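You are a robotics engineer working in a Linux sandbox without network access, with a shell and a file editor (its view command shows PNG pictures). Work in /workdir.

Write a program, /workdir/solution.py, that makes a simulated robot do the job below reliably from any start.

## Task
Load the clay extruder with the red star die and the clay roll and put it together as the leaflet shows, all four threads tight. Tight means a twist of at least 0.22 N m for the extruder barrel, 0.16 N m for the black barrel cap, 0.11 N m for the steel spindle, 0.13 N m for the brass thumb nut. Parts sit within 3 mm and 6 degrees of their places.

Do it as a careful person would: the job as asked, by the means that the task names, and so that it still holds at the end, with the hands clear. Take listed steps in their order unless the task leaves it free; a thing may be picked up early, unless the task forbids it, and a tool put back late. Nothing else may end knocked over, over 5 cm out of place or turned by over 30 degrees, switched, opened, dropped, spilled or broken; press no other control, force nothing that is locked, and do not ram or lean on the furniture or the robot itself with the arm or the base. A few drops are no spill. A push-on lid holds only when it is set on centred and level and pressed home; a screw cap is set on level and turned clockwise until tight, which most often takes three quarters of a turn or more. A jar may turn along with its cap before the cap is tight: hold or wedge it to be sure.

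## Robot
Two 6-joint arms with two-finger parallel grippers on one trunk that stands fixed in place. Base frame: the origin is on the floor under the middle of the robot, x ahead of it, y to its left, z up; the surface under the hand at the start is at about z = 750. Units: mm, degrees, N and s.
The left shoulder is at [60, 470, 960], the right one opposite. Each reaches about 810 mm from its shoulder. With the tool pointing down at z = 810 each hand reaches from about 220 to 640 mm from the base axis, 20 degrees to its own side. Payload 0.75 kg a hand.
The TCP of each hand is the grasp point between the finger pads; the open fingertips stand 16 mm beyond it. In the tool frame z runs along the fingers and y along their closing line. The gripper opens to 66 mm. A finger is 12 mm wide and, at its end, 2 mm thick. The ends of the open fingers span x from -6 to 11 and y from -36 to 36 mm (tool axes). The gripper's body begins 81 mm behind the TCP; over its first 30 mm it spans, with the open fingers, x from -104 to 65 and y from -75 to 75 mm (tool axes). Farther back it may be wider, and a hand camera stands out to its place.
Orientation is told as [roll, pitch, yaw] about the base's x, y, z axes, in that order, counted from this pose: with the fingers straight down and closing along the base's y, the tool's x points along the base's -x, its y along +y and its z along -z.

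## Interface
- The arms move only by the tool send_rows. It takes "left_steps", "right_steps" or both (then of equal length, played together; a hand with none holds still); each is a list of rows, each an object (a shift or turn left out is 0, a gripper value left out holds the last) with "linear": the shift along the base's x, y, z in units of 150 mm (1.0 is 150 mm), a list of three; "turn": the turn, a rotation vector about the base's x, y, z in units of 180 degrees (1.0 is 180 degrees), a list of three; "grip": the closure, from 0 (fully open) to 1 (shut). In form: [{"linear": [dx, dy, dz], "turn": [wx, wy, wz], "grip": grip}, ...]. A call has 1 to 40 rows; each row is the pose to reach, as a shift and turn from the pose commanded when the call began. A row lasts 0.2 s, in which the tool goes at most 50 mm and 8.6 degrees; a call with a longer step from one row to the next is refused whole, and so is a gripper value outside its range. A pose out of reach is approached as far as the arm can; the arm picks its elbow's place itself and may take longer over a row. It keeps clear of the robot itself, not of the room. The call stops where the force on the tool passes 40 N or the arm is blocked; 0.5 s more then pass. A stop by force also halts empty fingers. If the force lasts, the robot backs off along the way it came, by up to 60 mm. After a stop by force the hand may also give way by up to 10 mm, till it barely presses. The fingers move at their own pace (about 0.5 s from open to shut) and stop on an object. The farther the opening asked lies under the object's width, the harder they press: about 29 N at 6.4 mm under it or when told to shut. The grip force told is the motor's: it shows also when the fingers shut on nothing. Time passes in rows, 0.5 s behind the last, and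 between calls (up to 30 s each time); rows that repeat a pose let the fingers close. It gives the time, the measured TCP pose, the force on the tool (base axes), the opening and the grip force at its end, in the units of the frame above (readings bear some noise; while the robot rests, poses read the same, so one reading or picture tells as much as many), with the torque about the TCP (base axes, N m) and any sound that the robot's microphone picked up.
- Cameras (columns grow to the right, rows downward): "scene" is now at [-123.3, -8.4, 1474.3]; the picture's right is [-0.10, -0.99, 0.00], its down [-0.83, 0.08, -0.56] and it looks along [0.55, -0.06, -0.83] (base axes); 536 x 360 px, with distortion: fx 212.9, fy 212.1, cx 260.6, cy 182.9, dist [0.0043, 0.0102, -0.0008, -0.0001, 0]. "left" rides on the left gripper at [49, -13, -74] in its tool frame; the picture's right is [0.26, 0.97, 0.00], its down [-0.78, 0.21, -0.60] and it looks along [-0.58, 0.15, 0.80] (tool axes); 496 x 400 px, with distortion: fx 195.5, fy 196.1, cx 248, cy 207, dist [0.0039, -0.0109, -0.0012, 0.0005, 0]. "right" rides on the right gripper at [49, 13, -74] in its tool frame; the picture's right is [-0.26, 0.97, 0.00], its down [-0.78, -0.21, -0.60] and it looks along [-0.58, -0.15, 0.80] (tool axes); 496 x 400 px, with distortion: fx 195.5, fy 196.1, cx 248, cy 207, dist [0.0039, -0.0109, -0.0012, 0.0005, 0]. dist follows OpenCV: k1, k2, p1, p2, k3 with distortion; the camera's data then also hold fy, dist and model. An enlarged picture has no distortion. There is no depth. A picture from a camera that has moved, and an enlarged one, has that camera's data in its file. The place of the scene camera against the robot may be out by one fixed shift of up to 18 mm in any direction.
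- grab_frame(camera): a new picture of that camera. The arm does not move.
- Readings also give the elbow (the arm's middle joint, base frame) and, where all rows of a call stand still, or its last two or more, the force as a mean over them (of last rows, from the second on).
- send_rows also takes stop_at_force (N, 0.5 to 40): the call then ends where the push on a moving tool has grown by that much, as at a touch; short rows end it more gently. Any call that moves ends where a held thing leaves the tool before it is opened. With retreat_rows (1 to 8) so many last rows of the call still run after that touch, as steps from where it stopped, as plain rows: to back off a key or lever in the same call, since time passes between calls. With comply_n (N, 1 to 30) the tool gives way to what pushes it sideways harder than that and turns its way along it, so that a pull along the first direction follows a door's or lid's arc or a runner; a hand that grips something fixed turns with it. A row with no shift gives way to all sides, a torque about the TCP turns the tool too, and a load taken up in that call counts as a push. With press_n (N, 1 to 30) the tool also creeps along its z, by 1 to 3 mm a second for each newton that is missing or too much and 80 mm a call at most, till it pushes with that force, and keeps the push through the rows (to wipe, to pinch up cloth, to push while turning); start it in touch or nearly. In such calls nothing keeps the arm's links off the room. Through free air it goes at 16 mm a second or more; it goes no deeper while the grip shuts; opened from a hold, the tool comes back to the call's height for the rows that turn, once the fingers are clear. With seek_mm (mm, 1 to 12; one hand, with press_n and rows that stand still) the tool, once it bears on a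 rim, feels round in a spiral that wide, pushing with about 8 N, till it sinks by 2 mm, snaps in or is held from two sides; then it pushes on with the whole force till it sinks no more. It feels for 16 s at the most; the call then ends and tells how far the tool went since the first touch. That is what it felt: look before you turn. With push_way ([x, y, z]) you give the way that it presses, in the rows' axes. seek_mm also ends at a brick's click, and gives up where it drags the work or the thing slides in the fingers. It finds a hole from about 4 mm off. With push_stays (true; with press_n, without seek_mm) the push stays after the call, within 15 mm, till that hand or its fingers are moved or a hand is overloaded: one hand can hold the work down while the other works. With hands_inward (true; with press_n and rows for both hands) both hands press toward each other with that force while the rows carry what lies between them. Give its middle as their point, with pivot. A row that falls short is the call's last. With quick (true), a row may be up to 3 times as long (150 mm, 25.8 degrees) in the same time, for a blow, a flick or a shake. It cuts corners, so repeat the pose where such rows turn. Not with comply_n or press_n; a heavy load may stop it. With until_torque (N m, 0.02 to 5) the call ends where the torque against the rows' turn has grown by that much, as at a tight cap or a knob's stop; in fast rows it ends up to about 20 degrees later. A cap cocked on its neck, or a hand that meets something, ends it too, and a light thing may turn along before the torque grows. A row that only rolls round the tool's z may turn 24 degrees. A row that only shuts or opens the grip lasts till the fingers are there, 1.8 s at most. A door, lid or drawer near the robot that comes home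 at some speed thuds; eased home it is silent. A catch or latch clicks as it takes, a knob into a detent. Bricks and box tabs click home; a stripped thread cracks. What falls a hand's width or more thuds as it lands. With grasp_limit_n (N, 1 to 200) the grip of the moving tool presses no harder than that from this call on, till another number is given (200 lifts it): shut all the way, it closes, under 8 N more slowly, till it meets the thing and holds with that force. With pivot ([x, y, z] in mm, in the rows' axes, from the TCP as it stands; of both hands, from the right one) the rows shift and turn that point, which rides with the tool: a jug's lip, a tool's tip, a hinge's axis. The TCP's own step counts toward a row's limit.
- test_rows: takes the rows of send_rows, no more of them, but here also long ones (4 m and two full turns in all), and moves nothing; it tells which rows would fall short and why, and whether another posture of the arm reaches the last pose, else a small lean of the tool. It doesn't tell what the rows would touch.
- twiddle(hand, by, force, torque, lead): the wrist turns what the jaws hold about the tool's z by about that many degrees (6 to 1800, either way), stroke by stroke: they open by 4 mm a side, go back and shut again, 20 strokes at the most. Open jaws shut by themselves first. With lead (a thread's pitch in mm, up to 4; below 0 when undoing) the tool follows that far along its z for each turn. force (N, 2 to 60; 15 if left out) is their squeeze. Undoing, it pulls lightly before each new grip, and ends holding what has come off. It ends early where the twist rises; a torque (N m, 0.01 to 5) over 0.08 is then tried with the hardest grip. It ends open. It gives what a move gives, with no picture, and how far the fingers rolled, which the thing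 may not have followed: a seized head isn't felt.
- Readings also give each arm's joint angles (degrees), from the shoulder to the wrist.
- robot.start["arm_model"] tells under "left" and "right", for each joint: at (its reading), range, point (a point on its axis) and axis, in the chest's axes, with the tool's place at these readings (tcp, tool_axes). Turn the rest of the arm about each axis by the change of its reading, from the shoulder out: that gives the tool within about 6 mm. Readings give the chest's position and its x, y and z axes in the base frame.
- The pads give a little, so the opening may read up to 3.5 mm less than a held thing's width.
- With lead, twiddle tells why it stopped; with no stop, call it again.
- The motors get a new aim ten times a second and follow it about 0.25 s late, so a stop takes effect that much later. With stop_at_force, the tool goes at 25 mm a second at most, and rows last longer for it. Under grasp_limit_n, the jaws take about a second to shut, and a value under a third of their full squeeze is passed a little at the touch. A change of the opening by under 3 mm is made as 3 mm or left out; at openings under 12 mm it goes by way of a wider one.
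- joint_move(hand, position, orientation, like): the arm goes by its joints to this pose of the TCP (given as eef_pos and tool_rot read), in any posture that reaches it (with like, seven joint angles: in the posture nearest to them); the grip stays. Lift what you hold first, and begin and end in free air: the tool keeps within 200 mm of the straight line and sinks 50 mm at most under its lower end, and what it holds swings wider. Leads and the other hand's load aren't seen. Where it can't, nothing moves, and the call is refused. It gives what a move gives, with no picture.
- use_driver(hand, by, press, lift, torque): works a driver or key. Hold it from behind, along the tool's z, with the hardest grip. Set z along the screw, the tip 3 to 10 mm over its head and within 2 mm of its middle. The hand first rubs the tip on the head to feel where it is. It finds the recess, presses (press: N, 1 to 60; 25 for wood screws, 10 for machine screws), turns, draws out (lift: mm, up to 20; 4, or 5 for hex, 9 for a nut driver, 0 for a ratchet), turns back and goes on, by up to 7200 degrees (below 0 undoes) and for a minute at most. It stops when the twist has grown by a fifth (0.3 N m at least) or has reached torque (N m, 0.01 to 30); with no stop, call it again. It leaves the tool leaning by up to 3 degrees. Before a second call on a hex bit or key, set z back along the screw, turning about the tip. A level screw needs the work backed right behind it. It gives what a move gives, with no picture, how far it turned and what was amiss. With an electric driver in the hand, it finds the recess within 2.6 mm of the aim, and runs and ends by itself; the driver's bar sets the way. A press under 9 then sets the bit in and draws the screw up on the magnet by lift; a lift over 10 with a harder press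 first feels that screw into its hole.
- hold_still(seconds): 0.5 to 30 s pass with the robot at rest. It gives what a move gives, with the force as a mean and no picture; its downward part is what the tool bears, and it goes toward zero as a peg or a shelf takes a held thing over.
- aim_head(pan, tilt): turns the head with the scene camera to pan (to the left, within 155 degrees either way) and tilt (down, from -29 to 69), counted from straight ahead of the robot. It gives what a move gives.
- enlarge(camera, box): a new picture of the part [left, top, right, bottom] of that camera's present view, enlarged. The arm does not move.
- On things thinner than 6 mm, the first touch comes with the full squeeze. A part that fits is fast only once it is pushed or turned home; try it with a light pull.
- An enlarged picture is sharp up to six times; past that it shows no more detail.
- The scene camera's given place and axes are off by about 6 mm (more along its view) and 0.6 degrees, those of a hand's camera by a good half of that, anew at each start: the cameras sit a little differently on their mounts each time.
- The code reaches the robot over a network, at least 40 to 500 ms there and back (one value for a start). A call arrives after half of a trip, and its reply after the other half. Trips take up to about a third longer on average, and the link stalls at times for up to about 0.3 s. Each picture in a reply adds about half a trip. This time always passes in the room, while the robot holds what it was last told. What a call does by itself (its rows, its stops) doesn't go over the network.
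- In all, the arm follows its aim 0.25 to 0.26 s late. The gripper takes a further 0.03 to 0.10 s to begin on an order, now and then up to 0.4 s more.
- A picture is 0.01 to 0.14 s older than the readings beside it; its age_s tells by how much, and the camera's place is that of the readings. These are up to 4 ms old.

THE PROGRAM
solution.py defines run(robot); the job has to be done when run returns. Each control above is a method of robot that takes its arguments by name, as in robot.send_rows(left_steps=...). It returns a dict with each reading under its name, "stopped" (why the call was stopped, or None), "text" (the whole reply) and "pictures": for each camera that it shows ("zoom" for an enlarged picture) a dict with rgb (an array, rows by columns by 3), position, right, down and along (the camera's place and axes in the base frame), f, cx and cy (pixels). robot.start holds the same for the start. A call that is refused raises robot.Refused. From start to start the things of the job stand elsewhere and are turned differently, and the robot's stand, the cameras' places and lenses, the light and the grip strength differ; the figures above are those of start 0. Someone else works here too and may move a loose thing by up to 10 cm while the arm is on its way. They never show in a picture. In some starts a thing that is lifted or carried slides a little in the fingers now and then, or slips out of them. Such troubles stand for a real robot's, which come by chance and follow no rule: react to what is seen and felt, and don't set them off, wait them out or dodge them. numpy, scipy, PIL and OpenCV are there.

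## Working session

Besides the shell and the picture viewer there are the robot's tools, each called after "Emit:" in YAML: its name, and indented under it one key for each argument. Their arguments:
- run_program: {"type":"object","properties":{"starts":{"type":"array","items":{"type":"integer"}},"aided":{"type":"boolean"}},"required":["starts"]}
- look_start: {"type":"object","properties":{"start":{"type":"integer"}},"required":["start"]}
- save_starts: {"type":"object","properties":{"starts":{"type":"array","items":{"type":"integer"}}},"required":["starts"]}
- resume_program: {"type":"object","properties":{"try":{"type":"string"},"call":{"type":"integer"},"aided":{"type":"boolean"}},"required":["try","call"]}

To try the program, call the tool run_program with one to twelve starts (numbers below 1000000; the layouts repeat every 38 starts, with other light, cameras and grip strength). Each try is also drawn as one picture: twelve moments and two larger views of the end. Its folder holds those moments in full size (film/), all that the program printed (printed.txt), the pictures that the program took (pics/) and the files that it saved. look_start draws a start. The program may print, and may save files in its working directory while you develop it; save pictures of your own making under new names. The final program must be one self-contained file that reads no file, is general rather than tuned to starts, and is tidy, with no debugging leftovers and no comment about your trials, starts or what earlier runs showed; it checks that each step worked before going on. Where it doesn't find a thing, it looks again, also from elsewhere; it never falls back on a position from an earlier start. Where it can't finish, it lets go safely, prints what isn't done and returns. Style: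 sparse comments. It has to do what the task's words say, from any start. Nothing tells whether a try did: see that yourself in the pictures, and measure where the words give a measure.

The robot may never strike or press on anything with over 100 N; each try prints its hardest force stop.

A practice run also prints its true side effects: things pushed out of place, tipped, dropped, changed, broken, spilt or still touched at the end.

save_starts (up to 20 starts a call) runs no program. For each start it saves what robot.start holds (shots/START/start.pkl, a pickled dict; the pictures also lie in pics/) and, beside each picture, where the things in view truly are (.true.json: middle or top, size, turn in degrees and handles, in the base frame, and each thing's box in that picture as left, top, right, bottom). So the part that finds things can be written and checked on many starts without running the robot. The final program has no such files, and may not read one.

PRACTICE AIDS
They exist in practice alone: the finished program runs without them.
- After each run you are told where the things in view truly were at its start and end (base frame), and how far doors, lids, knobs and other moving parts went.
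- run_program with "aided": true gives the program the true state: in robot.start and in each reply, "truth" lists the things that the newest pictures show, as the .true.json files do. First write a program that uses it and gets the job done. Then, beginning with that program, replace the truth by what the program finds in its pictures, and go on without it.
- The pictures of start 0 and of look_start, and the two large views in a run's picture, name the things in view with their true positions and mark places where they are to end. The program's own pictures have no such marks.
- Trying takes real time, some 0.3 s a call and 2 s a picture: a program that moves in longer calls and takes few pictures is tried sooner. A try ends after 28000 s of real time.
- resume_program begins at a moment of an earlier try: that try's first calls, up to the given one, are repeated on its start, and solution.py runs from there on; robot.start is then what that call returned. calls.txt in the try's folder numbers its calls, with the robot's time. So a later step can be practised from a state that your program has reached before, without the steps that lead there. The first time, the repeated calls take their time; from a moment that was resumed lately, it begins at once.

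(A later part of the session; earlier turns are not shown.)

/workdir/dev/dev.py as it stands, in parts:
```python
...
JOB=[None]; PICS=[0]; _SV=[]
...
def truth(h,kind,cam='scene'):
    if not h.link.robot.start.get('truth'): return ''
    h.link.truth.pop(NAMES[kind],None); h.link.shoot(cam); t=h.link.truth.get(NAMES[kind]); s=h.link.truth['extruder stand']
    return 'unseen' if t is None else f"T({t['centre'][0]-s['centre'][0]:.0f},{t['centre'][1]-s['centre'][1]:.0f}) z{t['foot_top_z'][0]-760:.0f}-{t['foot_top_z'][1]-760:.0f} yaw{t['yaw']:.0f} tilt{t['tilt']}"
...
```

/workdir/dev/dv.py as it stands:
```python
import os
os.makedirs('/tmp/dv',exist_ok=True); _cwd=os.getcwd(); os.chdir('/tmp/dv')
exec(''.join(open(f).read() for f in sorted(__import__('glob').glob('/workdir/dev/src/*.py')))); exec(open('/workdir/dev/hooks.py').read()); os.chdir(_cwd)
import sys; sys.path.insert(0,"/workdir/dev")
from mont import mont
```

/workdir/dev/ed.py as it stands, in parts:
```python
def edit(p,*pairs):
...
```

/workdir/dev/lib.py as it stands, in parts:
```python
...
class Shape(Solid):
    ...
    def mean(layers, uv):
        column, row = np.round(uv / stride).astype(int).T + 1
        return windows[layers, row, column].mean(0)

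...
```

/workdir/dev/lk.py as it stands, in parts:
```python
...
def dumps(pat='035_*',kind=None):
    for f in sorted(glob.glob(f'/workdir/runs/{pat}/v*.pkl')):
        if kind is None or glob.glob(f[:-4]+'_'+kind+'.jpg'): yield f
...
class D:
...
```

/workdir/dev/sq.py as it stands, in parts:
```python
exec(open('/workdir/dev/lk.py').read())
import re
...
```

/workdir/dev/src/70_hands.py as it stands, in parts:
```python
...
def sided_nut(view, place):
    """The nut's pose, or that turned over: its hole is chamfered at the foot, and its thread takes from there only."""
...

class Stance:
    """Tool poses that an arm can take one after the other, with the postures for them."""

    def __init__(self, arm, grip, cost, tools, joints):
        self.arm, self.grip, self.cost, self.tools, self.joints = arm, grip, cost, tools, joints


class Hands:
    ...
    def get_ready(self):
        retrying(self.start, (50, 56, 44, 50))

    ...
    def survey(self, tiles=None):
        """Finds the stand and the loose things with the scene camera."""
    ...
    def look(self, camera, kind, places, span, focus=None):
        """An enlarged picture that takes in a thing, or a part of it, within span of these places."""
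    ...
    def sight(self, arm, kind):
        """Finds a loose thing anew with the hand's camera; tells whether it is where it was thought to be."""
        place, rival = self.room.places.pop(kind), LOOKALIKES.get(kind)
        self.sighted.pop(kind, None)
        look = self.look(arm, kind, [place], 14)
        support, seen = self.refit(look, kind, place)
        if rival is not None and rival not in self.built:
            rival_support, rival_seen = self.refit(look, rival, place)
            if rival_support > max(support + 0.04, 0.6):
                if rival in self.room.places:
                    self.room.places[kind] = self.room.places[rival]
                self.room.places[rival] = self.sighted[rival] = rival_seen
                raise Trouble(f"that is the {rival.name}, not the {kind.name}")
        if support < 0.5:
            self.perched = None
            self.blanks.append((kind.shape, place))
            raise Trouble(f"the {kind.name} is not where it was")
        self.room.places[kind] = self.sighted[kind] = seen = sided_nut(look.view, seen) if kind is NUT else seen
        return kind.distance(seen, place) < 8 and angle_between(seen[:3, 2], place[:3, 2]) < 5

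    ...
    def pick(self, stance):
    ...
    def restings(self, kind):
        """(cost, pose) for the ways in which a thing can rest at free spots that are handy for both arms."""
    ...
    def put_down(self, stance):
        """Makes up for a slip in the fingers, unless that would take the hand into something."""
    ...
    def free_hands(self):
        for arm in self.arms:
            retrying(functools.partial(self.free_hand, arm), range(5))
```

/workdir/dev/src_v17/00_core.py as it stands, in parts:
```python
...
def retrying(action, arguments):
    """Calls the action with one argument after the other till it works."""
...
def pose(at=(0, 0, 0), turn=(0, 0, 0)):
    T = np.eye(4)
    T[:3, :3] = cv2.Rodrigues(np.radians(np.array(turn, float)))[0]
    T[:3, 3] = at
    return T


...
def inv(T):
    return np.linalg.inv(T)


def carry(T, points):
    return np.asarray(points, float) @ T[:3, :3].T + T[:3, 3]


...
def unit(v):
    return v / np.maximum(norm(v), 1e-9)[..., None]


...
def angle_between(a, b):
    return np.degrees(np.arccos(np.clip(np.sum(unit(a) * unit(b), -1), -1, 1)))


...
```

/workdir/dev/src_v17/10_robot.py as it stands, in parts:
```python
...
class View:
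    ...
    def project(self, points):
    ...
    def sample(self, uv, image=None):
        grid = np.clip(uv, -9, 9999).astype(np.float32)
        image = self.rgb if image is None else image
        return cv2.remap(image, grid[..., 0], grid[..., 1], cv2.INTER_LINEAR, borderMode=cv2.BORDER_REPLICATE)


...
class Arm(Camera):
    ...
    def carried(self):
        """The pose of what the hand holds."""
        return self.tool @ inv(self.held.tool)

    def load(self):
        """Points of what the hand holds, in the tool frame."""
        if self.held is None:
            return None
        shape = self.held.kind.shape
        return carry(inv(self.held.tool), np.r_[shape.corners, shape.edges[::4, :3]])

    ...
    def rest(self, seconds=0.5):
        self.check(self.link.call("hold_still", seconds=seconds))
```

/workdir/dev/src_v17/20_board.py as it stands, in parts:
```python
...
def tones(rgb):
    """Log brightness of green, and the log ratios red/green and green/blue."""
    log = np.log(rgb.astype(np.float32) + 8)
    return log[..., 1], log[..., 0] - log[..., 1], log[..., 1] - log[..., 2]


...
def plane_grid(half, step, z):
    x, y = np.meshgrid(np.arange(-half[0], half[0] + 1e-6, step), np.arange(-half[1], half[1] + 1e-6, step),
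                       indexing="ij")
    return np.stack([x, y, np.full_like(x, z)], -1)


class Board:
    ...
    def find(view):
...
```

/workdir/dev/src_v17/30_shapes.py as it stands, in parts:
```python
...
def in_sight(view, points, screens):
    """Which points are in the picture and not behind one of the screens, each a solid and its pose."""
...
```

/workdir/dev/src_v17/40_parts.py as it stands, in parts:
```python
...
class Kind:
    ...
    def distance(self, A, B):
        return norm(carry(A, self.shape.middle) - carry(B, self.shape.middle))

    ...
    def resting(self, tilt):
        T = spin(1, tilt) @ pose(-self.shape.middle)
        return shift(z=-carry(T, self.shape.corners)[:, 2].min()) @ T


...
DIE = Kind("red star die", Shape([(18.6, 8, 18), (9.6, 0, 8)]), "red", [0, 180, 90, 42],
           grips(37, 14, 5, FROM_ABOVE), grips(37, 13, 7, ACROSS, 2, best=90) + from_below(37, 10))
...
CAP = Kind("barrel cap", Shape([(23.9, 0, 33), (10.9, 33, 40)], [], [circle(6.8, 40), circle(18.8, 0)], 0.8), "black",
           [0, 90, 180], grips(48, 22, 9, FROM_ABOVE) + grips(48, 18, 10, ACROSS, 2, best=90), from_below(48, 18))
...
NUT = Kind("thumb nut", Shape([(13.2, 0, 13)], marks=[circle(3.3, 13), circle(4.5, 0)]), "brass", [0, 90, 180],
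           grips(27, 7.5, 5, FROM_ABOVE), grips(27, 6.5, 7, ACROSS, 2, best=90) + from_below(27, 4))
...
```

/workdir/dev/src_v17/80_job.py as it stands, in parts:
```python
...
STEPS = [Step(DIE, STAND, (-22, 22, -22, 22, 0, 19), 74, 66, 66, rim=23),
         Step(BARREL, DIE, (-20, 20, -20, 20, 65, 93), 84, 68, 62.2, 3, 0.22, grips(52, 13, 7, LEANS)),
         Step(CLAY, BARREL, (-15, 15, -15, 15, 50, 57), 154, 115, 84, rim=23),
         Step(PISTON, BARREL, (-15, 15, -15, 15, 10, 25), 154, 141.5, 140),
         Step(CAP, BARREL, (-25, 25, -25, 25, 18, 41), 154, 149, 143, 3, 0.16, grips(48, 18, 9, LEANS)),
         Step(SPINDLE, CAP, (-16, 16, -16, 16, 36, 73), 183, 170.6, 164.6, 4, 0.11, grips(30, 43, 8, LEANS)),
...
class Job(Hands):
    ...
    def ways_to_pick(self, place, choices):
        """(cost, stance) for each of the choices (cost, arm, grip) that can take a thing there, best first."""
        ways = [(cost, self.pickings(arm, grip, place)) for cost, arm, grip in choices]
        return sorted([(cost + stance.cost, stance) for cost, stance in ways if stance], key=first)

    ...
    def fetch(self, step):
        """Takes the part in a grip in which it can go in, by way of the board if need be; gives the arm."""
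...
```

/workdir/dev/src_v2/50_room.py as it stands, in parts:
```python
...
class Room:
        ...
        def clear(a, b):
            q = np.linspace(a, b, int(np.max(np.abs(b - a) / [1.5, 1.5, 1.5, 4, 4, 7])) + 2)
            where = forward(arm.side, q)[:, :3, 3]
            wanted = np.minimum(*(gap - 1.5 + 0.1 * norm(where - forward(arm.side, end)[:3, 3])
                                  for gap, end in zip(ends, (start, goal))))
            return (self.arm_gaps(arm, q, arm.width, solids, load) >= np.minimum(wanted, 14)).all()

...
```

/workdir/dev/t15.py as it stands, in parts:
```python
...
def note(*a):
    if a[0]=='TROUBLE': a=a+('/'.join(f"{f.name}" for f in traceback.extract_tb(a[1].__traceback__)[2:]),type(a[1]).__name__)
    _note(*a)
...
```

View /tmp/m1.png

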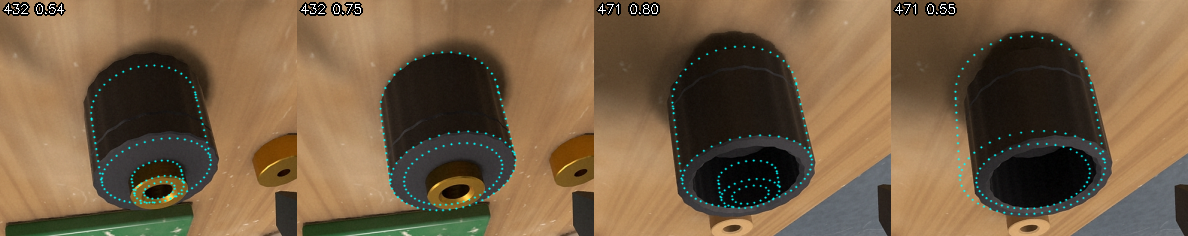

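```bash
cd /workdir/dev; python3 - <<'E'
from ed import edit
edit('70_hands.py',
('''class Stance:
''','''def sided_cap(look, place):
    """The cap's pose, or that turned over: its outline is much the same both ways, but one end has the brass bush."""
    view = look.view
    facing = unit(carry(inv(place), view.eye) - CAP.shape.middle)[2]
    patch = carry(place, plane_grid((7, 7), 1.0, 33.0 * (facing > 0)))
    _, red, yellow = tones(view.sample(view.project(patch)))
    note("bush", facing, np.mean(red + yellow > 0.6), np.median(tones(view.sample(view.project(patch)))[0]))
    belied = -0.8 < facing < -0.25 if np.mean(red + yellow > 0.6) > 0.35 else facing > 0.25
    if belied and in_sight(view, patch.reshape(-1, 3), look.screens).all():
        return look.find(CAP.shape, [place @ pose((0, 0, 40), (0, 180, 0))], 14, (5, 5, 5, 5, 5, 1))[1]
    return place


class Stance:
'''),
('''        self.room.places[kind] = self.sighted[kind] = seen = sided_nut(look.view, seen) if kind is NUT else seen
''','''        seen = sided_nut(look.view, seen) if kind is NUT else sided_cap(look, seen) if kind is CAP else seen
        self.room.places[kind] = self.sighted[kind] = seen
'''))
E
cat > t16.py <<'E'
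import traceback
_note=note
def note(*a):
    if a[0]=='TROUBLE': a=a+('/'.join(f"{f.name}" for f in traceback.extract_tb(a[1].__traceback__)[2:]),type(a[1]).__name__)
    _note(*a)
def lay(job,kind,rest):
    """test set-up: put the part down in that rest"""
    job.survey()
    anyhow=[(g.cost,a,g) for a in job.arms for g in kind.grips]
    firsts=job.ways_to_pick(job.room.places[kind],anyhow)[:14]
    best=None
    for extra,between in job.restings(kind):
        if abs(between[2,2]-rest[2,2])>0.02: continue
        downs=job.ways_to_pick(between,[(c,s.arm,s.grip) for c,s in firsts])
        if downs and (best is None or downs[0][0]<best[0]): best=downs[0]
    if best is None: return False
    down=best[1]
    job.pick(next(s for _,s in firsts if (s.arm,s.grip)==(down.arm,down.grip))); job.put_down(down); job.free_hands()
    return True
def run(robot):
    job=Job(robot); JOB[0]=job; job.get_ready()
    for kind in (CAP,DIE):
        step=next(s for s in STEPS if s.kind is kind)
        try:
            over=kind.resting(180)
            if not lay(job,kind,over):
                lay(job,kind,kind.resting(90)); lay(job,kind,over)
            note('SET',kind,truth(job,kind))
            job.sighted.clear(); T=job.room.places[kind]
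            job.room.places[kind]=pose(carry(T,kind.shape.middle)-carry(kind.rests[0],kind.shape.middle))@kind.rests[0]
            job.tried,job.blanks=[],[]
            def attempt(again):
                if again: job.free_hands()
                arm=job.fetch(step); note('HELD',kind,arm.carried[2,2],truth(job,kind,arm.name)); job.free_hands()
            retrying(attempt,range(6))
            note('RESULT',kind,truth(job,kind))
        except Trouble as t:
            note('FAILED',kind,t); job.free_hands()
E
python3 build.py hooks.py dev.py t16.py; grep -n "def retrying" -A14 src/00_core.py
```

```text
24:def retrying(action, arguments):
25-    """Calls the action with one argument after the other till it works."""
26-    for argument in arguments:
27-        try:
28-            return action(argument)
29-        except (Trouble, ValueError, LookupError, cv2.error) as trouble:
30-            note("TROUBLE", trouble)
31-            print(f"Setback: {trouble}.")
32-            last = trouble
33-    raise Trouble(last)
34-
35-
36-def first(pair):
37-    return pair[0]
38-
```

Emit:
run_program:
  starts: [399,382,385,390]
  aided: true

```text
start 399: the program ran to its end; ended at 374 s after 302 calls; force stops 0; side effects: none; picture: runs/076_start399/film.png
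truly, at the start (base frame, mm): extruder stand middle [550.0, -20.0, 797.0], turned -90.0 degrees; red star die middle [621.0, 258.0, 769.0], turned -106.0 degrees; red clay roll middle [624.0, 144.0, 788.0], turned -63.0 degrees; brass piston middle [311.0, 122.0, 762.0], turned 169.0 degrees; orange handle bar middle [500.0, -336.0, 766.0], turned 130.0 degrees; white catch slide middle [370.0, -15.0, 768.0], turned 118.0 degrees; extruder barrel middle [463.0, 298.0, 783.0], turned 13.0 degrees; black barrel cap middle [525.0, -179.0, 780.0], turned 92.0 degrees; steel spindle middle [309.0, -254.0, 765.0], turned -103.0 degrees; brass thumb nut middle [450.0, -141.0, 766.0], turned -19.0 degrees; blue round die middle [395.0, 140.0, 769.0], turned -90.0 degrees; yellow square die middle [395.0, 290.0, 769.0], turned -90.0 degrees; extruder ware board middle [490.0, -20.0, 763.0], turned -90.0 degrees
truly, at the end (base frame, mm): extruder stand middle [550.0, -20.0, 797.0], turned -90.0 degrees; red star die middle [619.0, 259.0, 769.0], turned -106.0 degrees; red clay roll middle [624.0, 144.0, 788.0], turned -63.0 degrees; brass piston middle [311.0, 122.0, 762.0], turned 169.0 degrees; orange handle bar middle [500.0, -336.0, 766.0], turned 130.0 degrees; white catch slide middle [370.0, -15.0, 768.0], turned 118.0 degrees; extruder barrel middle [461.0, 307.0, 783.0], turned 86.0 degrees; black barrel cap middle [363.0, -133.0, 784.0], turned -30.0 degrees; steel spindle middle [309.0, -254.0, 765.0], turned -103.0 degrees; brass thumb nut middle [450.0, -141.0, 766.0], turned -19.0 degrees; yellow square die middle [395.0, 290.0, 769.0], turned -90.0 degrees; blue round die middle [395.0, 140.0, 769.0], turned -90.0 degrees
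Setback: the barrel cap needs another grip.

start 382: the program ran to its end; ended at 333 s after 205 calls; force stops 0; side effects: none; picture: runs/076_start382/film.png
truly, at the start (base frame, mm): extruder stand middle [500.0, -70.0, 797.0], turned -90.0 degrees; red star die middle [494.0, 162.0, 769.0], turned 93.0 degrees; red clay roll middle [562.0, 145.0, 788.0], turned 16.0 degrees; brass piston middle [417.0, 236.0, 772.0], turned 147.0 degrees; orange handle bar middle [411.0, -317.0, 766.0], turned -142.0 degrees; white catch slide middle [345.0, -70.0, 768.0], turned 0.0 degrees; extruder barrel middle [484.0, 59.0, 783.0], turned -123.0 degrees; black barrel cap middle [508.0, -387.0, 780.0], turned 10.0 degrees; steel spindle middle [289.0, -181.0, 775.0], turned 139.0 degrees; brass thumb nut middle [270.0, -10.0, 762.0], turned 107.0 degrees; blue round die middle [345.0, 90.0, 769.0], turned -90.0 degrees; yellow square die middle [345.0, 240.0, 769.0], turned -90.0 degrees; extruder ware board middle [440.0, -70.0, 763.0], turned -90.0 degrees; extruder leaflet middle [736.0, -43.0, 883.0], turned -92.0 degrees
truly, at the end (base frame, mm): extruder stand middle [500.0, -70.0, 797.0], turned -90.0 degrees; red star die middle [417.0, 191.0, 769.0], turned 97.0 degrees; red clay roll middle [562.0, 145.0, 788.0], turned 17.0 degrees; brass piston middle [417.0, 236.0, 772.0], turned 147.0 degrees; orange handle bar middle [411.0, -317.0, 766.0], turned -142.0 degrees; white catch slide middle [345.0, -70.0, 768.0], turned 0.0 degrees; extruder barrel middle [487.0, 57.0, 783.0], turned -71.0 degrees; black barrel cap middle [391.0, -210.0, 784.0], turned -60.0 degrees; steel spindle middle [290.0, -178.0, 775.0], turned 54.0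 degrees; brass thumb nut middle [270.0, -10.0, 762.0], turned 107.0 degrees; yellow square die middle [345.0, 240.0, 769.0], turned -90.0 degrees

start 385: the program ran to its end; ended at 461 s after 351 calls; force stops 0; side effects: none; picture: runs/076_start385/film.png
truly, at the start (base frame, mm): extruder stand middle [550.0, 30.0, 797.0], turned -90.0 degrees; red star die middle [571.0, 341.0, 769.0], turned 173.0 degrees; red clay roll middle [569.0, 245.0, 788.0], turned 35.0 degrees; brass piston middle [312.0, 298.0, 762.0], turned -83.0 degrees; orange handle bar middle [445.0, -92.0, 766.0], turned 11.0 degrees; white catch slide middle [341.0, -156.0, 768.0], turned 176.0 degrees; extruder barrel middle [511.0, 173.0, 783.0], turned 40.0 degrees; black barrel cap middle [571.0, -160.0, 780.0], turned -22.0 degrees; steel spindle middle [510.0, -296.0, 775.0], turned -49.0 degrees; brass thumb nut middle [438.0, -194.0, 766.0], turned 144.0 degrees; blue round die middle [395.0, 190.0, 769.0], turned -90.0 degrees; extruder ware board middle [490.0, 30.0, 763.0], turned -90.0 degrees; yellow square die middle [395.0, 340.0, 769.0], turned -90.0 degrees
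truly, at the end (base frame, mm): extruder stand middle [550.0, 30.0, 797.0], turned -90.0 degrees; red star die middle [367.0, 90.0, 769.0], turned -134.0 degrees; red clay roll middle [569.0, 245.0, 788.0], turned 35.0 degrees; brass piston middle [312.0, 298.0, 762.0], turned -83.0 degrees; orange handle bar middle [445.0, -92.0, 766.0], turned 11.0 degrees; white catch slide middle [341.0, -156.0, 768.0], turned 176.0 degrees; extruder barrel middle [518.0, 166.0, 783.0], turned -32.0 degrees; black barrel cap middle [469.0, 273.0, 784.0], turned -119.0 degrees; steel spindle middle [519.0, -290.0, 775.0], turned 33.0 degrees; brass thumb nut middle [438.0, -194.0, 766.0], turned 144.0 degrees; yellow square die middle [395.0, 340.0, 769.0], turned -90.0 degrees; blue round die middle [395.0, 190.0, 769.0], turned -90.0 degrees
Setback: the barrel cap needs another grip.

start 390: the program ran to its end; ended at 574 s after 465 calls; force stops 0; side effects: none; picture: runs/076_start390/film.png
truly, at the start (base frame, mm): extruder stand middle [500.0, -70.0, 797.0], turned -90.0 degrees; red star die middle [379.0, 36.0, 769.0], turned 168.0 degrees; red clay roll middle [428.0, 249.0, 788.0], turned -68.0 degrees; brass piston middle [267.0, 82.0, 767.0], turned -166.0 degrees; orange handle bar middle [302.0, -341.0, 766.0], turned 43.0 degrees; white catch slide middle [367.0, -60.0, 768.0], turned 160.0 degrees; extruder barrel middle [534.0, 201.0, 783.0], turned 169.0 degrees; black barrel cap middle [447.0, -388.0, 780.0], turned 62.0 degrees; steel spindle middle [497.0, -199.0, 775.0], turned -101.0 degrees; brass thumb nut middle [369.0, -171.0, 766.0], turned -88.0 degrees; blue round die middle [345.0, 90.0, 769.0], turned -90.0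 degrees; yellow square die middle [345.0, 240.0, 769.0], turned -90.0 degrees; extruder ware board middle [440.0, -70.0, 763.0], turned -90.0 degrees; extruder leaflet middle [720.0, -69.0, 883.0], turned -92.0 degrees
truly, at the end (base frame, mm): extruder stand middle [500.0, -70.0, 797.0], turned -90.0 degrees; red star die middle [318.0, -153.0, 769.0], turned 20.0 degrees; red clay roll middle [428.0, 249.0, 788.0], turned -68.0 degrees; brass piston middle [267.0, 82.0, 767.0], turned -166.0 degrees; orange handle bar middle [302.0, -341.0, 766.0], turned 43.0 degrees; white catch slide middle [367.0, -60.0, 768.0], turned 160.0 degrees; extruder barrel middle [536.0, 212.0, 783.0], turned 94.0 degrees; black barrel cap middle [315.0, 16.0, 784.0], turned 150.0 degrees; steel spindle middle [486.0, -198.0, 775.0], turned 178.0 degrees; brass thumb nut middle [369.0, -171.0, 766.0], turned -88.0 degrees; yellow square die middle [345.0, 240.0, 769.0], turned -90.0 degrees
Setback: the barrel cap needs another grip.
Setback: the red star die needs another grip.
```

```bash
cd /workdir/runs; for s in 399 382 385 390; do echo == $s; grep -E "SET|HELD|RESULT|FAILED|bush|TROUBLE|plan|look" 076_start$s/log.txt | cut -c1-150; done
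```

```text
== 399
106|141 look v3 barrel cap 0.94 [0.1 0.1 0. ] [1. 1. 1.]
106|141 bush 0.44 1.0 3.7841897
116|152 look v4 barrel cap 0.98 [-1.7  3.9  0. ] [-1.   0.7 -0.7]
122|159 look v5 barrel cap 0.99 [-0.  -1.1 -0.6] [ 0.3 -0.3 -1.6]
146|189 look v7 barrel cap 0.95 [-0.   0.4  0.2] [ 0.8 -1.   0.9]
146|189 bush -0.91 0.0 2.3978953
156|201 look v8 barrel cap 0.93 [ 0.  -0.9 -0.3] [ 0.1  0.8 -0.3]
164|208 look v9 barrel cap 0.96 [ 0.1  1.1 -0. ] [-0.6  0.1 -0.8]
174|223 SET barrel cap T(-182,-114) z0-40 yaw66 tilt180
182|223 plan barrel cap 7.44 5.31 right -40 [-3.27  0.   31.35] None
186|232 look v11 barrel cap 0.55 [-0. -0.  0.] [0.5 0.  0.2]
186|232 look v11 barrel cap 0.8 wide [-4.4  1.8 -0.2]
186|232 bush -0.6 0.0 2.4849067
186|232 TROUBLE the barrel cap needs another grip fetch/pick Trouble
198|239 plan barrel cap 18.89 5.35 right -141 [-8.15  0.   10.44] [ 355.78 -157.6   791.77]
202|255 look v13 barrel cap 0.92 [-0.1 -0.  -0.1] [-0.4 -1.1  0.2]
202|255 bush -0.96 0.11 4.3438053
214|268 look v14 barrel cap 0.97 [-0.7 -0.6 -0. ] [ 0.1 -0.1  0.5]
222|277 look v15 barrel cap 0.89 [ 0.2 -0.3 -0.2] [ 0.  -0.1 -0.1]
238|290 plan barrel cap 6.17 5.35 right -90 [-6.   0.  20.5] None
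242|297 look v17 barrel cap 0.96 [-0.7  1.2  1.2] [ 0.9 -3.9 -0. ]
242|297 bush -0.34 0.0 2.9957323
251|308 look v18 barrel cap 0.93 [-0.   0.  -0.1] [-0.  -0.1  1.4]
252|308 HELD barrel cap -0.01 T(-182,-118) z44-105 yaw-59 tilt90
257|315 look v19 barrel cap 0.87 [ 0.3 -0.2  0.1] [-0.   0.  -0.3]
269|332 RESULT barrel cap T(-187,-113) z-8-56 yaw-30 tilt90
289|356 look v22 red star die 0.98 [ 0.  -0.1 -0. ] [-1.1  1.  -0.6]
297|366 FAILED red star die the left arm: stopped in row 6 (left hand): the held thing left the tool; the commanded pose is now the measured one
== 382
106|181 look v3 barrel cap 0.96 [-0.2  0.2  0. ] [-1.2  0.7  0.6]
106|181 bush 0.42 1.0 3.9702919
118|198 look v4 barrel cap 0.99 [-0.   0.1 -0. ] [-0.6  1.  -0.2]
124|206 look v5 barrel cap 0.98 [-0.  0.  0.] [ 0.2  0.1 -0.3]
142|224 SET barrel cap T(-190,-207) z-9-56 yaw-61 tilt90
150|224 plan barrel cap 5.67 3.66 right -90 [-6.   0.  20.5] None
154|246 look v8 barrel cap 0.97 [ 0.2 -0.4 -0.1] [-0.1  1.   1.4]
154|246 bush -0.34 0.0 3.0910425
163|258 look v9 barrel cap 0.85 [-0.4  0.6 -0.1] [-0.   1.  -0.6]
164|258 HELD barrel cap -0.0 T(-190,-206) z42-106 yaw-60 tilt90
169|267 look v10 barrel cap 0.84 [-0.   0.1 -0.1] [ 0.7  1.2 -0.6]
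181|287 RESULT barrel cap T(-109,-140) z-8-56 yaw-60 tilt90
201|321 look v13 red star die 0.05 [-0. -0. -0.] [ 0.2 -0.5 -0. ]
201|321 look v13 red star die 0.26 wide [ 3.9 -6.8  9.7]
201|321 look v13 red star die 0.29 wide [ 12.6 -14.7   5.3]
201|321 FAILED red star die the red star die is not where it was
== 385
106|152 look v3 barrel cap 0.92 [-0.1  0.1 -0. ] [-0.6 -0.4  1.3]
106|152 bush 0.42 1.0 3.7612002
117|165 look v4 barrel cap 0.98 [ 0.3  0.3 -0. ] [-0.5  0.6  0.4]
121|170 look v5 barrel cap 0.99 [-0.4 -0.3 -0. ] [ 0.8 -0.5  0.2]
142|197 look v7 barrel cap 0.91 [ 0.3  0.1 -1.2] [ 0.2  0.2 -0. ]
142|197 bush -0.3 0.0 2.7080503
152|210 look v8 barrel cap 1.0 [0.9 0.5 0.5] [1.1 0.4 1.6]
156|215 look v9 barrel cap 0.99 [-0.4 -0.4  0. ] [ 0.7 -0.7 -0.5]
166|231 SET barrel cap T(-36,-189) z0-40 yaw88 tilt180
174|231 plan barrel cap 10.0 5.03 right -40 [-3.27  0.   31.35] None
178|240 look v11 barrel cap 0.48 [ 0. -0.  0.] [ 2.7 -5.2 -0.2]
178|240 look v11 barrel cap 0.71 wide [-6.6  2.6 -0.2]
178|240 bush -0.58 0.0 2.5649493
178|240 TROUBLE the barrel cap needs another grip fetch/pick Trouble
190|248 plan barrel cap 19.77 5.03 right -141 [-8.15  0.   10.44] [365.44   5.   792.05]
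194|262 look v13 barrel cap 0.78 [-0. -0.  0.] [-0.6 -0.5 -0.2]
194|262 look v13 barrel cap 0.9 wide [ 0.4 -0.6  0.1]
194|262 bush -0.97 0.15 4.2904596
205|276 look v14 barrel cap 0.95 [-0.2  0.5  0. ] [ 0.5 -0.   0.2]
208|281 look v15 barrel cap 0.83 [-0.  -1.5 -0.1] [0.2 0.2 0.2]
222|292 plan barrel cap 6.19 5.03 left -90 [-6.   0.  20.5] None
226|300 look v17 barrel cap 0.96 [0.  0.4 0.4] [-0.9  0.1  1.8]
226|300 bush -0.35 0.0 2.944439
234|311 look v18 barrel cap 0.88 [ 0. -0.  0.] [-0.3 -0.   0.7]
235|311 HELD barrel cap -0.01 T(-187,-14) z40-108 yaw-88 tilt90
240|318 look v19 barrel cap 0.9 [-0.  -0.1 -0.1] [-1.2  0.5  0.3]
250|334 RESULT barrel cap T(-81,243) z-9-56 yaw-119 tilt90
270|361 look v22 red star die 1.0 [-0.  -0.1 -0.1] [-1.2  2.8 -1.1]
282|375 look v23 red star die 0.98 [-1.4  0.8 -0. ] [ 1.1 -1.9  0.3]
288|382 look v24 red star die 0.89 [ 1.2 -0.6  0.6] [ 0.7  0.2 -0.1]
308|400 SET red star die T(-184,61) z-4-42 yaw150 tilt90
316|400 plan red star die 7.04 2.92 left -52 [-7.46  0.   25.24] None
320|418 look v27 red star die 0.97 [-0.5  0.4 -0.3] [ 1.5 -2.5  0.7]
330|431 look v28 red star die 0.98 [ 0.4 -0.2 -0.2] [ 0.3 -0.4  1.9]
331|431 HELD red star die 0.01 T(-194,66) z45-91 yaw150 tilt90
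341|445 look v29 red star die 0.91 [-0.1 -0.3 -0. ] [-0.2  0.6  0.3]
351|461 RESULT red star die T(-183,60) z0-18 yaw-134 tilt0
== 390
106|145 look v3 barrel cap 0.79 [ 0.1 -0.1  0. ] [ 3.9 -0.7  1.6]
106|145 look v3 barrel cap 0.9 wide [ 3.1 -0.7  1.9]
106|145 bush 0.42 1.0 3.988984
116|157 look v4 barrel cap 0.96 [-0.1 -0.2  0. ] [-2.2  1.   0.8]
124|164 look v5 barrel cap 1.0 [-0.4  0.2  0.1] [-0.2 -0.3 -0.4]
146|191 look v7 barrel cap 0.92 [-1.   0.5  1. ] [ 9.5 -8.   0.4]
146|191 bush -0.33 0.0 3.0445225
149|194 look v8 barrel cap 0.94 [ 0.1 -0.1  0.1] [ 0.1  0.2 -0.1]
149|194 bush -0.34 0.0 2.9957323
162|208 look v9 barrel cap 1.0 [ 1.1 -0.6 -0.8] [ 0.6 -0.2  0.7]
169|215 look v10 barrel cap 0.99 [-0.   0.2 -0. ] [-0.1 -0.  -0.1]
181|232 SET barrel cap T(-185,-163) z0-40 yaw114 tilt180
189|232 plan barrel cap 5.48 3.86 right -15 [-1.19  0.   30.43] None
193|240 look v12 barrel cap 0.43 [ 0. -0.  0.] [-5.5 -5.5  0.6]
193|240 look v12 barrel cap 0.9 wide [-3.3  0.4  0.4]
193|240 bush -0.85 0.0 2.9957323
193|240 TROUBLE the barrel cap needs another grip fetch/pick Trouble
205|249 plan barrel cap 18.28 3.9 right -141 [-8.15  0.   10.44] [ 316.05 -195.33  791.77]
209|265 look v14 barrel cap 0.94 [-0.5 -0.2  0. ] [-0.5  1.  -0.3]
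209|265 bush -0.96 0.16 4.1431346
219|277 look v15 barrel cap 0.95 [-0.4 -0.5  0. ] [-0.2  0.4 -0. ]
227|285 look v16 barrel cap 0.92 [-0.4  0.2  0.2] [-1.2  0.  -0.3]
242|297 plan barrel cap 5.61 3.9 right -90 [-6.   0.  20.5] None
246|304 look v18 barrel cap 0.92 [-0.7  0.4 -0.1] [ 2.9 -2.9 -0.3]
246|304 bush -0.34 0.0 3.3322046
255|315 look v19 barrel cap 0.86 [-0.1  0.1 -0. ] [-0.2 -0.2  0.6]
256|315 HELD barrel cap -0.02 T(-179,-92) z42-107 yaw151 tilt90
261|322 look v20 barrel cap 0.85 [-1.6  0.9 -0.1] [-0.1  0.5 -0.7]
271|336 RESULT barrel cap T(-185,86) z-8-56 yaw150 tilt90
291|369 look v23 red star die 0.98 [-0. -0. -0.] [1.  1.2 0.5]
300|380 look v24 red star die 0.98 [-0.2  0.   0. ] [ 0.4  0.3 -0.1]
306|386 look v25 red star die 0.96 [0.2 0.1 0. ] [-0.   0.5 -1.2]
327|413 look v27 red star die 0.98 [-0.3 -0.2  1.9] [1.5 0.8 0.3]
338|425 look v28 red star die 0.96 [-0.9 -0.5  1.5] [-0.3  0.8  0.1]
346|433 look v29 red star die 0.97 [ 0.3 -0.4  0. ] [ 0.1 -0.1 -0.3]
358|449 SET red star die T(-185,232) z0-18 yaw-140 tilt180
366|449 plan red star die 5.98 2.19 left -40 [-5.84  0.   26.41] None
370|457 look v31 red star die 0.66 [0. 0. 0.] [-0.9 -6.8 -0.2]
370|457 look v31 red star die 0.92 wide [-1.3  0.3 -0. ]
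370|457 TROUBLE the red star die needs another grip fetch/pick Trouble
382|466 plan red star die 24.92 2.19 left -141 [-8.15  0.    2.44] [419.    45.56 786.75]
386|483 look v33 red star die 0.9 [ 0. -0.  0.] [0.8 0.  0. ]
396|494 look v34 red star die 0.92 [-0.3 -2.4  0. ] [ 0.2 -0.2  0.7]
405|503 look v35 red star die 0.95 [-0.3  0.   0.8] [-0.9  0.7 -0.6]
422|517 plan red star die 8.93 2.19 right -52 [-7.46  0.   25.24] None
426|527 look v37 red star die 0.96 [-0.  -0.1  0.2] [ 0.2 -1.8 -0.5]
436|538 look v38 red star die 0.95 [-0.2 -0.  -0.3] [ 0.2 -0.2  0.3]
437|538 HELD red star die 0.01 T(-92,134) z43-94 yaw175 tilt89
449|552 look v39 red star die 0.62 [-10.6   3.8  -0.1] [-1.3 -1.2 -4. ]
451|554 look v40 red star die 0.91 wide [-0.9 -0.8 -6.8]
465|574 RESULT red star die T(-182,-83) z0-18 yaw20 tilt0
```

```bash
cd /workdir/dev; cat > /tmp/c3.py <<'E'
exec(open('/workdir/dev/lk.py').read())
rows=[r[0] for r in pickle.load(open('/tmp/caprows.pkl','rb')) if r[1]>0.6]
new=[f for f in dumps('076_*','cap') if D(f).by=='sight']
items=[]; kept=0; res=[]
for p in new+rows:
    d=D(p); T=d.T
    same=sided_cap(d.look,T) is T; kept+=same
    if not same: print('FLIPPED A RIGHT ONE',d.name)
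    s,W=d.look.find(CAP.shape,[T@pose((0,0,40),(0,180,0))],14,(0.3,0.3,4,5,5,0.8))
    R=sided_cap(d.look,W); f=unit(carry(inv(T),d.view.eye)-CAP.shape.middle)[2]
    e=CAP.distance(R,T); a=angle_between(R[:3,2],T[:3,2]); res.append((d.support,s,f,e,a))
    if p in new or e>2 or a>3: print(d.name,'right %.2f wrong %.2f facing %.2f zz %.2f -> err %.1f mm %.0f deg'%(d.support,s,f,T[2,2],e,a))
print(kept,len(new+rows)); res=np.array(res); print((res[:,4]<3).mean())
E
python3 /tmp/c3.py
```

```text
s382v003 right 0.96 wrong 0.35 facing 0.42 zz 1.00 -> err 0.2 mm 0 deg
s382v008 right 0.97 wrong 0.67 facing -0.34 zz 0.01 -> err 7.7 mm 1 deg
s385v003 right 0.92 wrong 0.43 facing 0.42 zz 1.00 -> err 0.8 mm 1 deg
s385v007 right 0.91 wrong 0.67 facing -0.30 zz 0.01 -> err 0.6 mm 2 deg
s385v011 right 0.71 wrong 0.56 facing -0.58 zz -1.00 -> err 4.2 mm 1 deg
s385v013 right 0.90 wrong 0.46 facing -0.97 zz -1.00 -> err 1.1 mm 2 deg
s385v017 right 0.96 wrong 0.71 facing -0.35 zz -0.01 -> err 0.2 mm 0 deg
s390v003 right 0.90 wrong 0.37 facing 0.42 zz 1.00 -> err 2.9 mm 1 deg
s390v007 right 0.92 wrong 0.65 facing -0.33 zz -0.02 -> err 0.4 mm 0 deg
s390v008 right 0.94 wrong 0.64 facing -0.34 zz -0.02 -> err 0.9 mm 1 deg
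s390v012 right 0.90 wrong 0.41 facing -0.85 zz -1.00 -> err 0.5 mm 0 deg
s390v014 right 0.94 wrong 0.45 facing -0.96 zz -1.00 -> err 0.3 mm 0 deg
s390v018 right 0.92 wrong 0.59 facing -0.34 zz -0.01 -> err 0.3 mm 1 deg
s399v003 right 0.94 wrong 0.58 facing 0.44 zz 1.00 -> err 2.1 mm 1 deg
s399v007 right 0.95 wrong 0.84 facing -0.91 zz -0.01 -> err 7.3 mm 2 deg
s399v011 right 0.80 wrong 0.58 facing -0.60 zz -1.00 -> err 0.0 mm 0 deg
s399v013 right 0.92 wrong 0.59 facing -0.96 zz -1.00 -> err 0.6 mm 2 deg
s399v017 right 0.96 wrong 0.73 facing -0.34 zz -0.01 -> err 0.6 mm 0 deg
s61v042 right 0.92 wrong 0.44 facing 0.85 zz 1.00 -> err 3.3 mm 180 deg
s159v045 right 0.90 wrong 0.43 facing 0.85 zz 1.00 -> err 3.2 mm 180 deg
s99v043 right 0.89 wrong 0.48 facing 0.86 zz 1.00 -> err 2.9 mm 180 deg
s154v041 right 0.94 wrong 0.48 facing 0.86 zz 1.00 -> err 2.7 mm 180 deg
s155v043 right 0.96 wrong 0.34 facing 0.85 zz 1.00 -> err 0.7 mm 180 deg
s163v050 right 0.92 wrong 0.43 facing 0.94 zz 1.00 -> err 2.6 mm 180 deg
s163v049 right 0.93 wrong 0.46 facing 0.95 zz 1.00 -> err 2.1 mm 180 deg
s175v042 right 0.98 wrong 0.33 facing 0.84 zz 1.00 -> err 4.8 mm 180 deg
s137v042 right 0.94 wrong 0.46 facing 0.85 zz 1.00 -> err 1.3 mm 180 deg
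s197v047 right 0.96 wrong 0.42 facing 0.86 zz 1.00 -> err 2.8 mm 180 deg
s200v042 right 0.94 wrong 0.41 facing 0.85 zz 1.00 -> err 3.0 mm 180 deg
85 85
0.8705882352941177
```

```bash
cd /workdir/dev; python3 - <<'E'
from ed import edit
edit('70_hands.py',
('''    note("bush", facing, np.mean(red + yellow > 0.6), np.median(tones(view.sample(view.project(patch)))[0]))
    belied = -0.8 < facing < -0.25 if np.mean(red + yellow > 0.6) > 0.35 else facing > 0.25
    if belied and in_sight(view, patch.reshape(-1, 3), look.screens).all():
''','''    note("bush", facing, np.mean(red + yellow > 0.6))
    brass = np.mean(red + yellow > 0.6) > 0.5
    if abs(facing) > 0.25 and brass != (facing > 0) and in_sight(view, patch.reshape(-1, 3), look.screens).all():
'''))
E
python3 /tmp/c3.py | tail -16; python3 build.py --final; awk 'length>120' ../solution.py; python3 -m pyflakes ../solution.py 2>/dev/null; python3 -c "import ast;ast.parse(open('/workdir/solution.py').read())"; diff final_v17.py ../solution.py; cp ../solution.py final_v18.py; rm -rf src_v18; cp -r src src_v18; md5sum ../solution.py
```

```text
s385v011 right 0.71 wrong 0.56 facing -0.58 zz -1.00 -> err 4.2 mm 1 deg
s385v013 right 0.90 wrong 0.46 facing -0.97 zz -1.00 -> err 1.1 mm 2 deg
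s385v017 right 0.96 wrong 0.71 facing -0.35 zz -0.01 -> err 0.2 mm 0 deg
s390v003 right 0.90 wrong 0.37 facing 0.42 zz 1.00 -> err 2.9 mm 1 deg
s390v007 right 0.92 wrong 0.65 facing -0.33 zz -0.02 -> err 0.4 mm 0 deg
s390v008 right 0.94 wrong 0.64 facing -0.34 zz -0.02 -> err 0.9 mm 1 deg
s390v012 right 0.90 wrong 0.41 facing -0.85 zz -1.00 -> err 0.5 mm 0 deg
s390v014 right 0.94 wrong 0.45 facing -0.96 zz -1.00 -> err 0.3 mm 0 deg
s390v018 right 0.92 wrong 0.59 facing -0.34 zz -0.01 -> err 0.3 mm 1 deg
s399v003 right 0.94 wrong 0.58 facing 0.44 zz 1.00 -> err 2.1 mm 1 deg
s399v007 right 0.95 wrong 0.84 facing -0.91 zz -0.01 -> err 7.3 mm 2 deg
s399v011 right 0.80 wrong 0.58 facing -0.60 zz -1.00 -> err 0.0 mm 0 deg
s399v013 right 0.92 wrong 0.59 facing -0.96 zz -1.00 -> err 0.6 mm 2 deg
s399v017 right 0.96 wrong 0.73 facing -0.34 zz -0.01 -> err 0.6 mm 0 deg
85 85
1.0
1461a1462,1473
> def sided_cap(look, place):
>     """The cap's pose, or that turned over: its outline is much the same both ways, but one end has the brass bush."""
>     view = look.view
>     facing = unit(carry(inv(place), view.eye) - CAP.shape.middle)[2]
>     patch = carry(place, plane_grid((7, 7), 1.0, 33.0 * (facing > 0)))
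>     _, red, yellow = tones(view.sample(view.project(patch)))
>     brass = np.mean(red + yellow > 0.6) > 0.5
>     if abs(facing) > 0.25 and brass != (facing > 0) and in_sight(view, patch.reshape(-1, 3), look.screens).all():
>         return look.find(CAP.shape, [place @ pose((0, 0, 40), (0, 180, 0))], 14, (5, 5, 5, 5, 5, 1))[1]
>     return place
> 
> 
1674c1686,1687
<         self.room.places[kind] = self.sighted[kind] = seen = sided_nut(look.view, seen) if kind is NUT else seen
---
>         seen = sided_nut(look.view, seen) if kind is NUT else sided_cap(look, seen) if kind is CAP else seen
>         self.room.places[kind] = self.sighted[kind] = seen
ab39197e298df0bfe990c19b718b6265  ../solution.py
```

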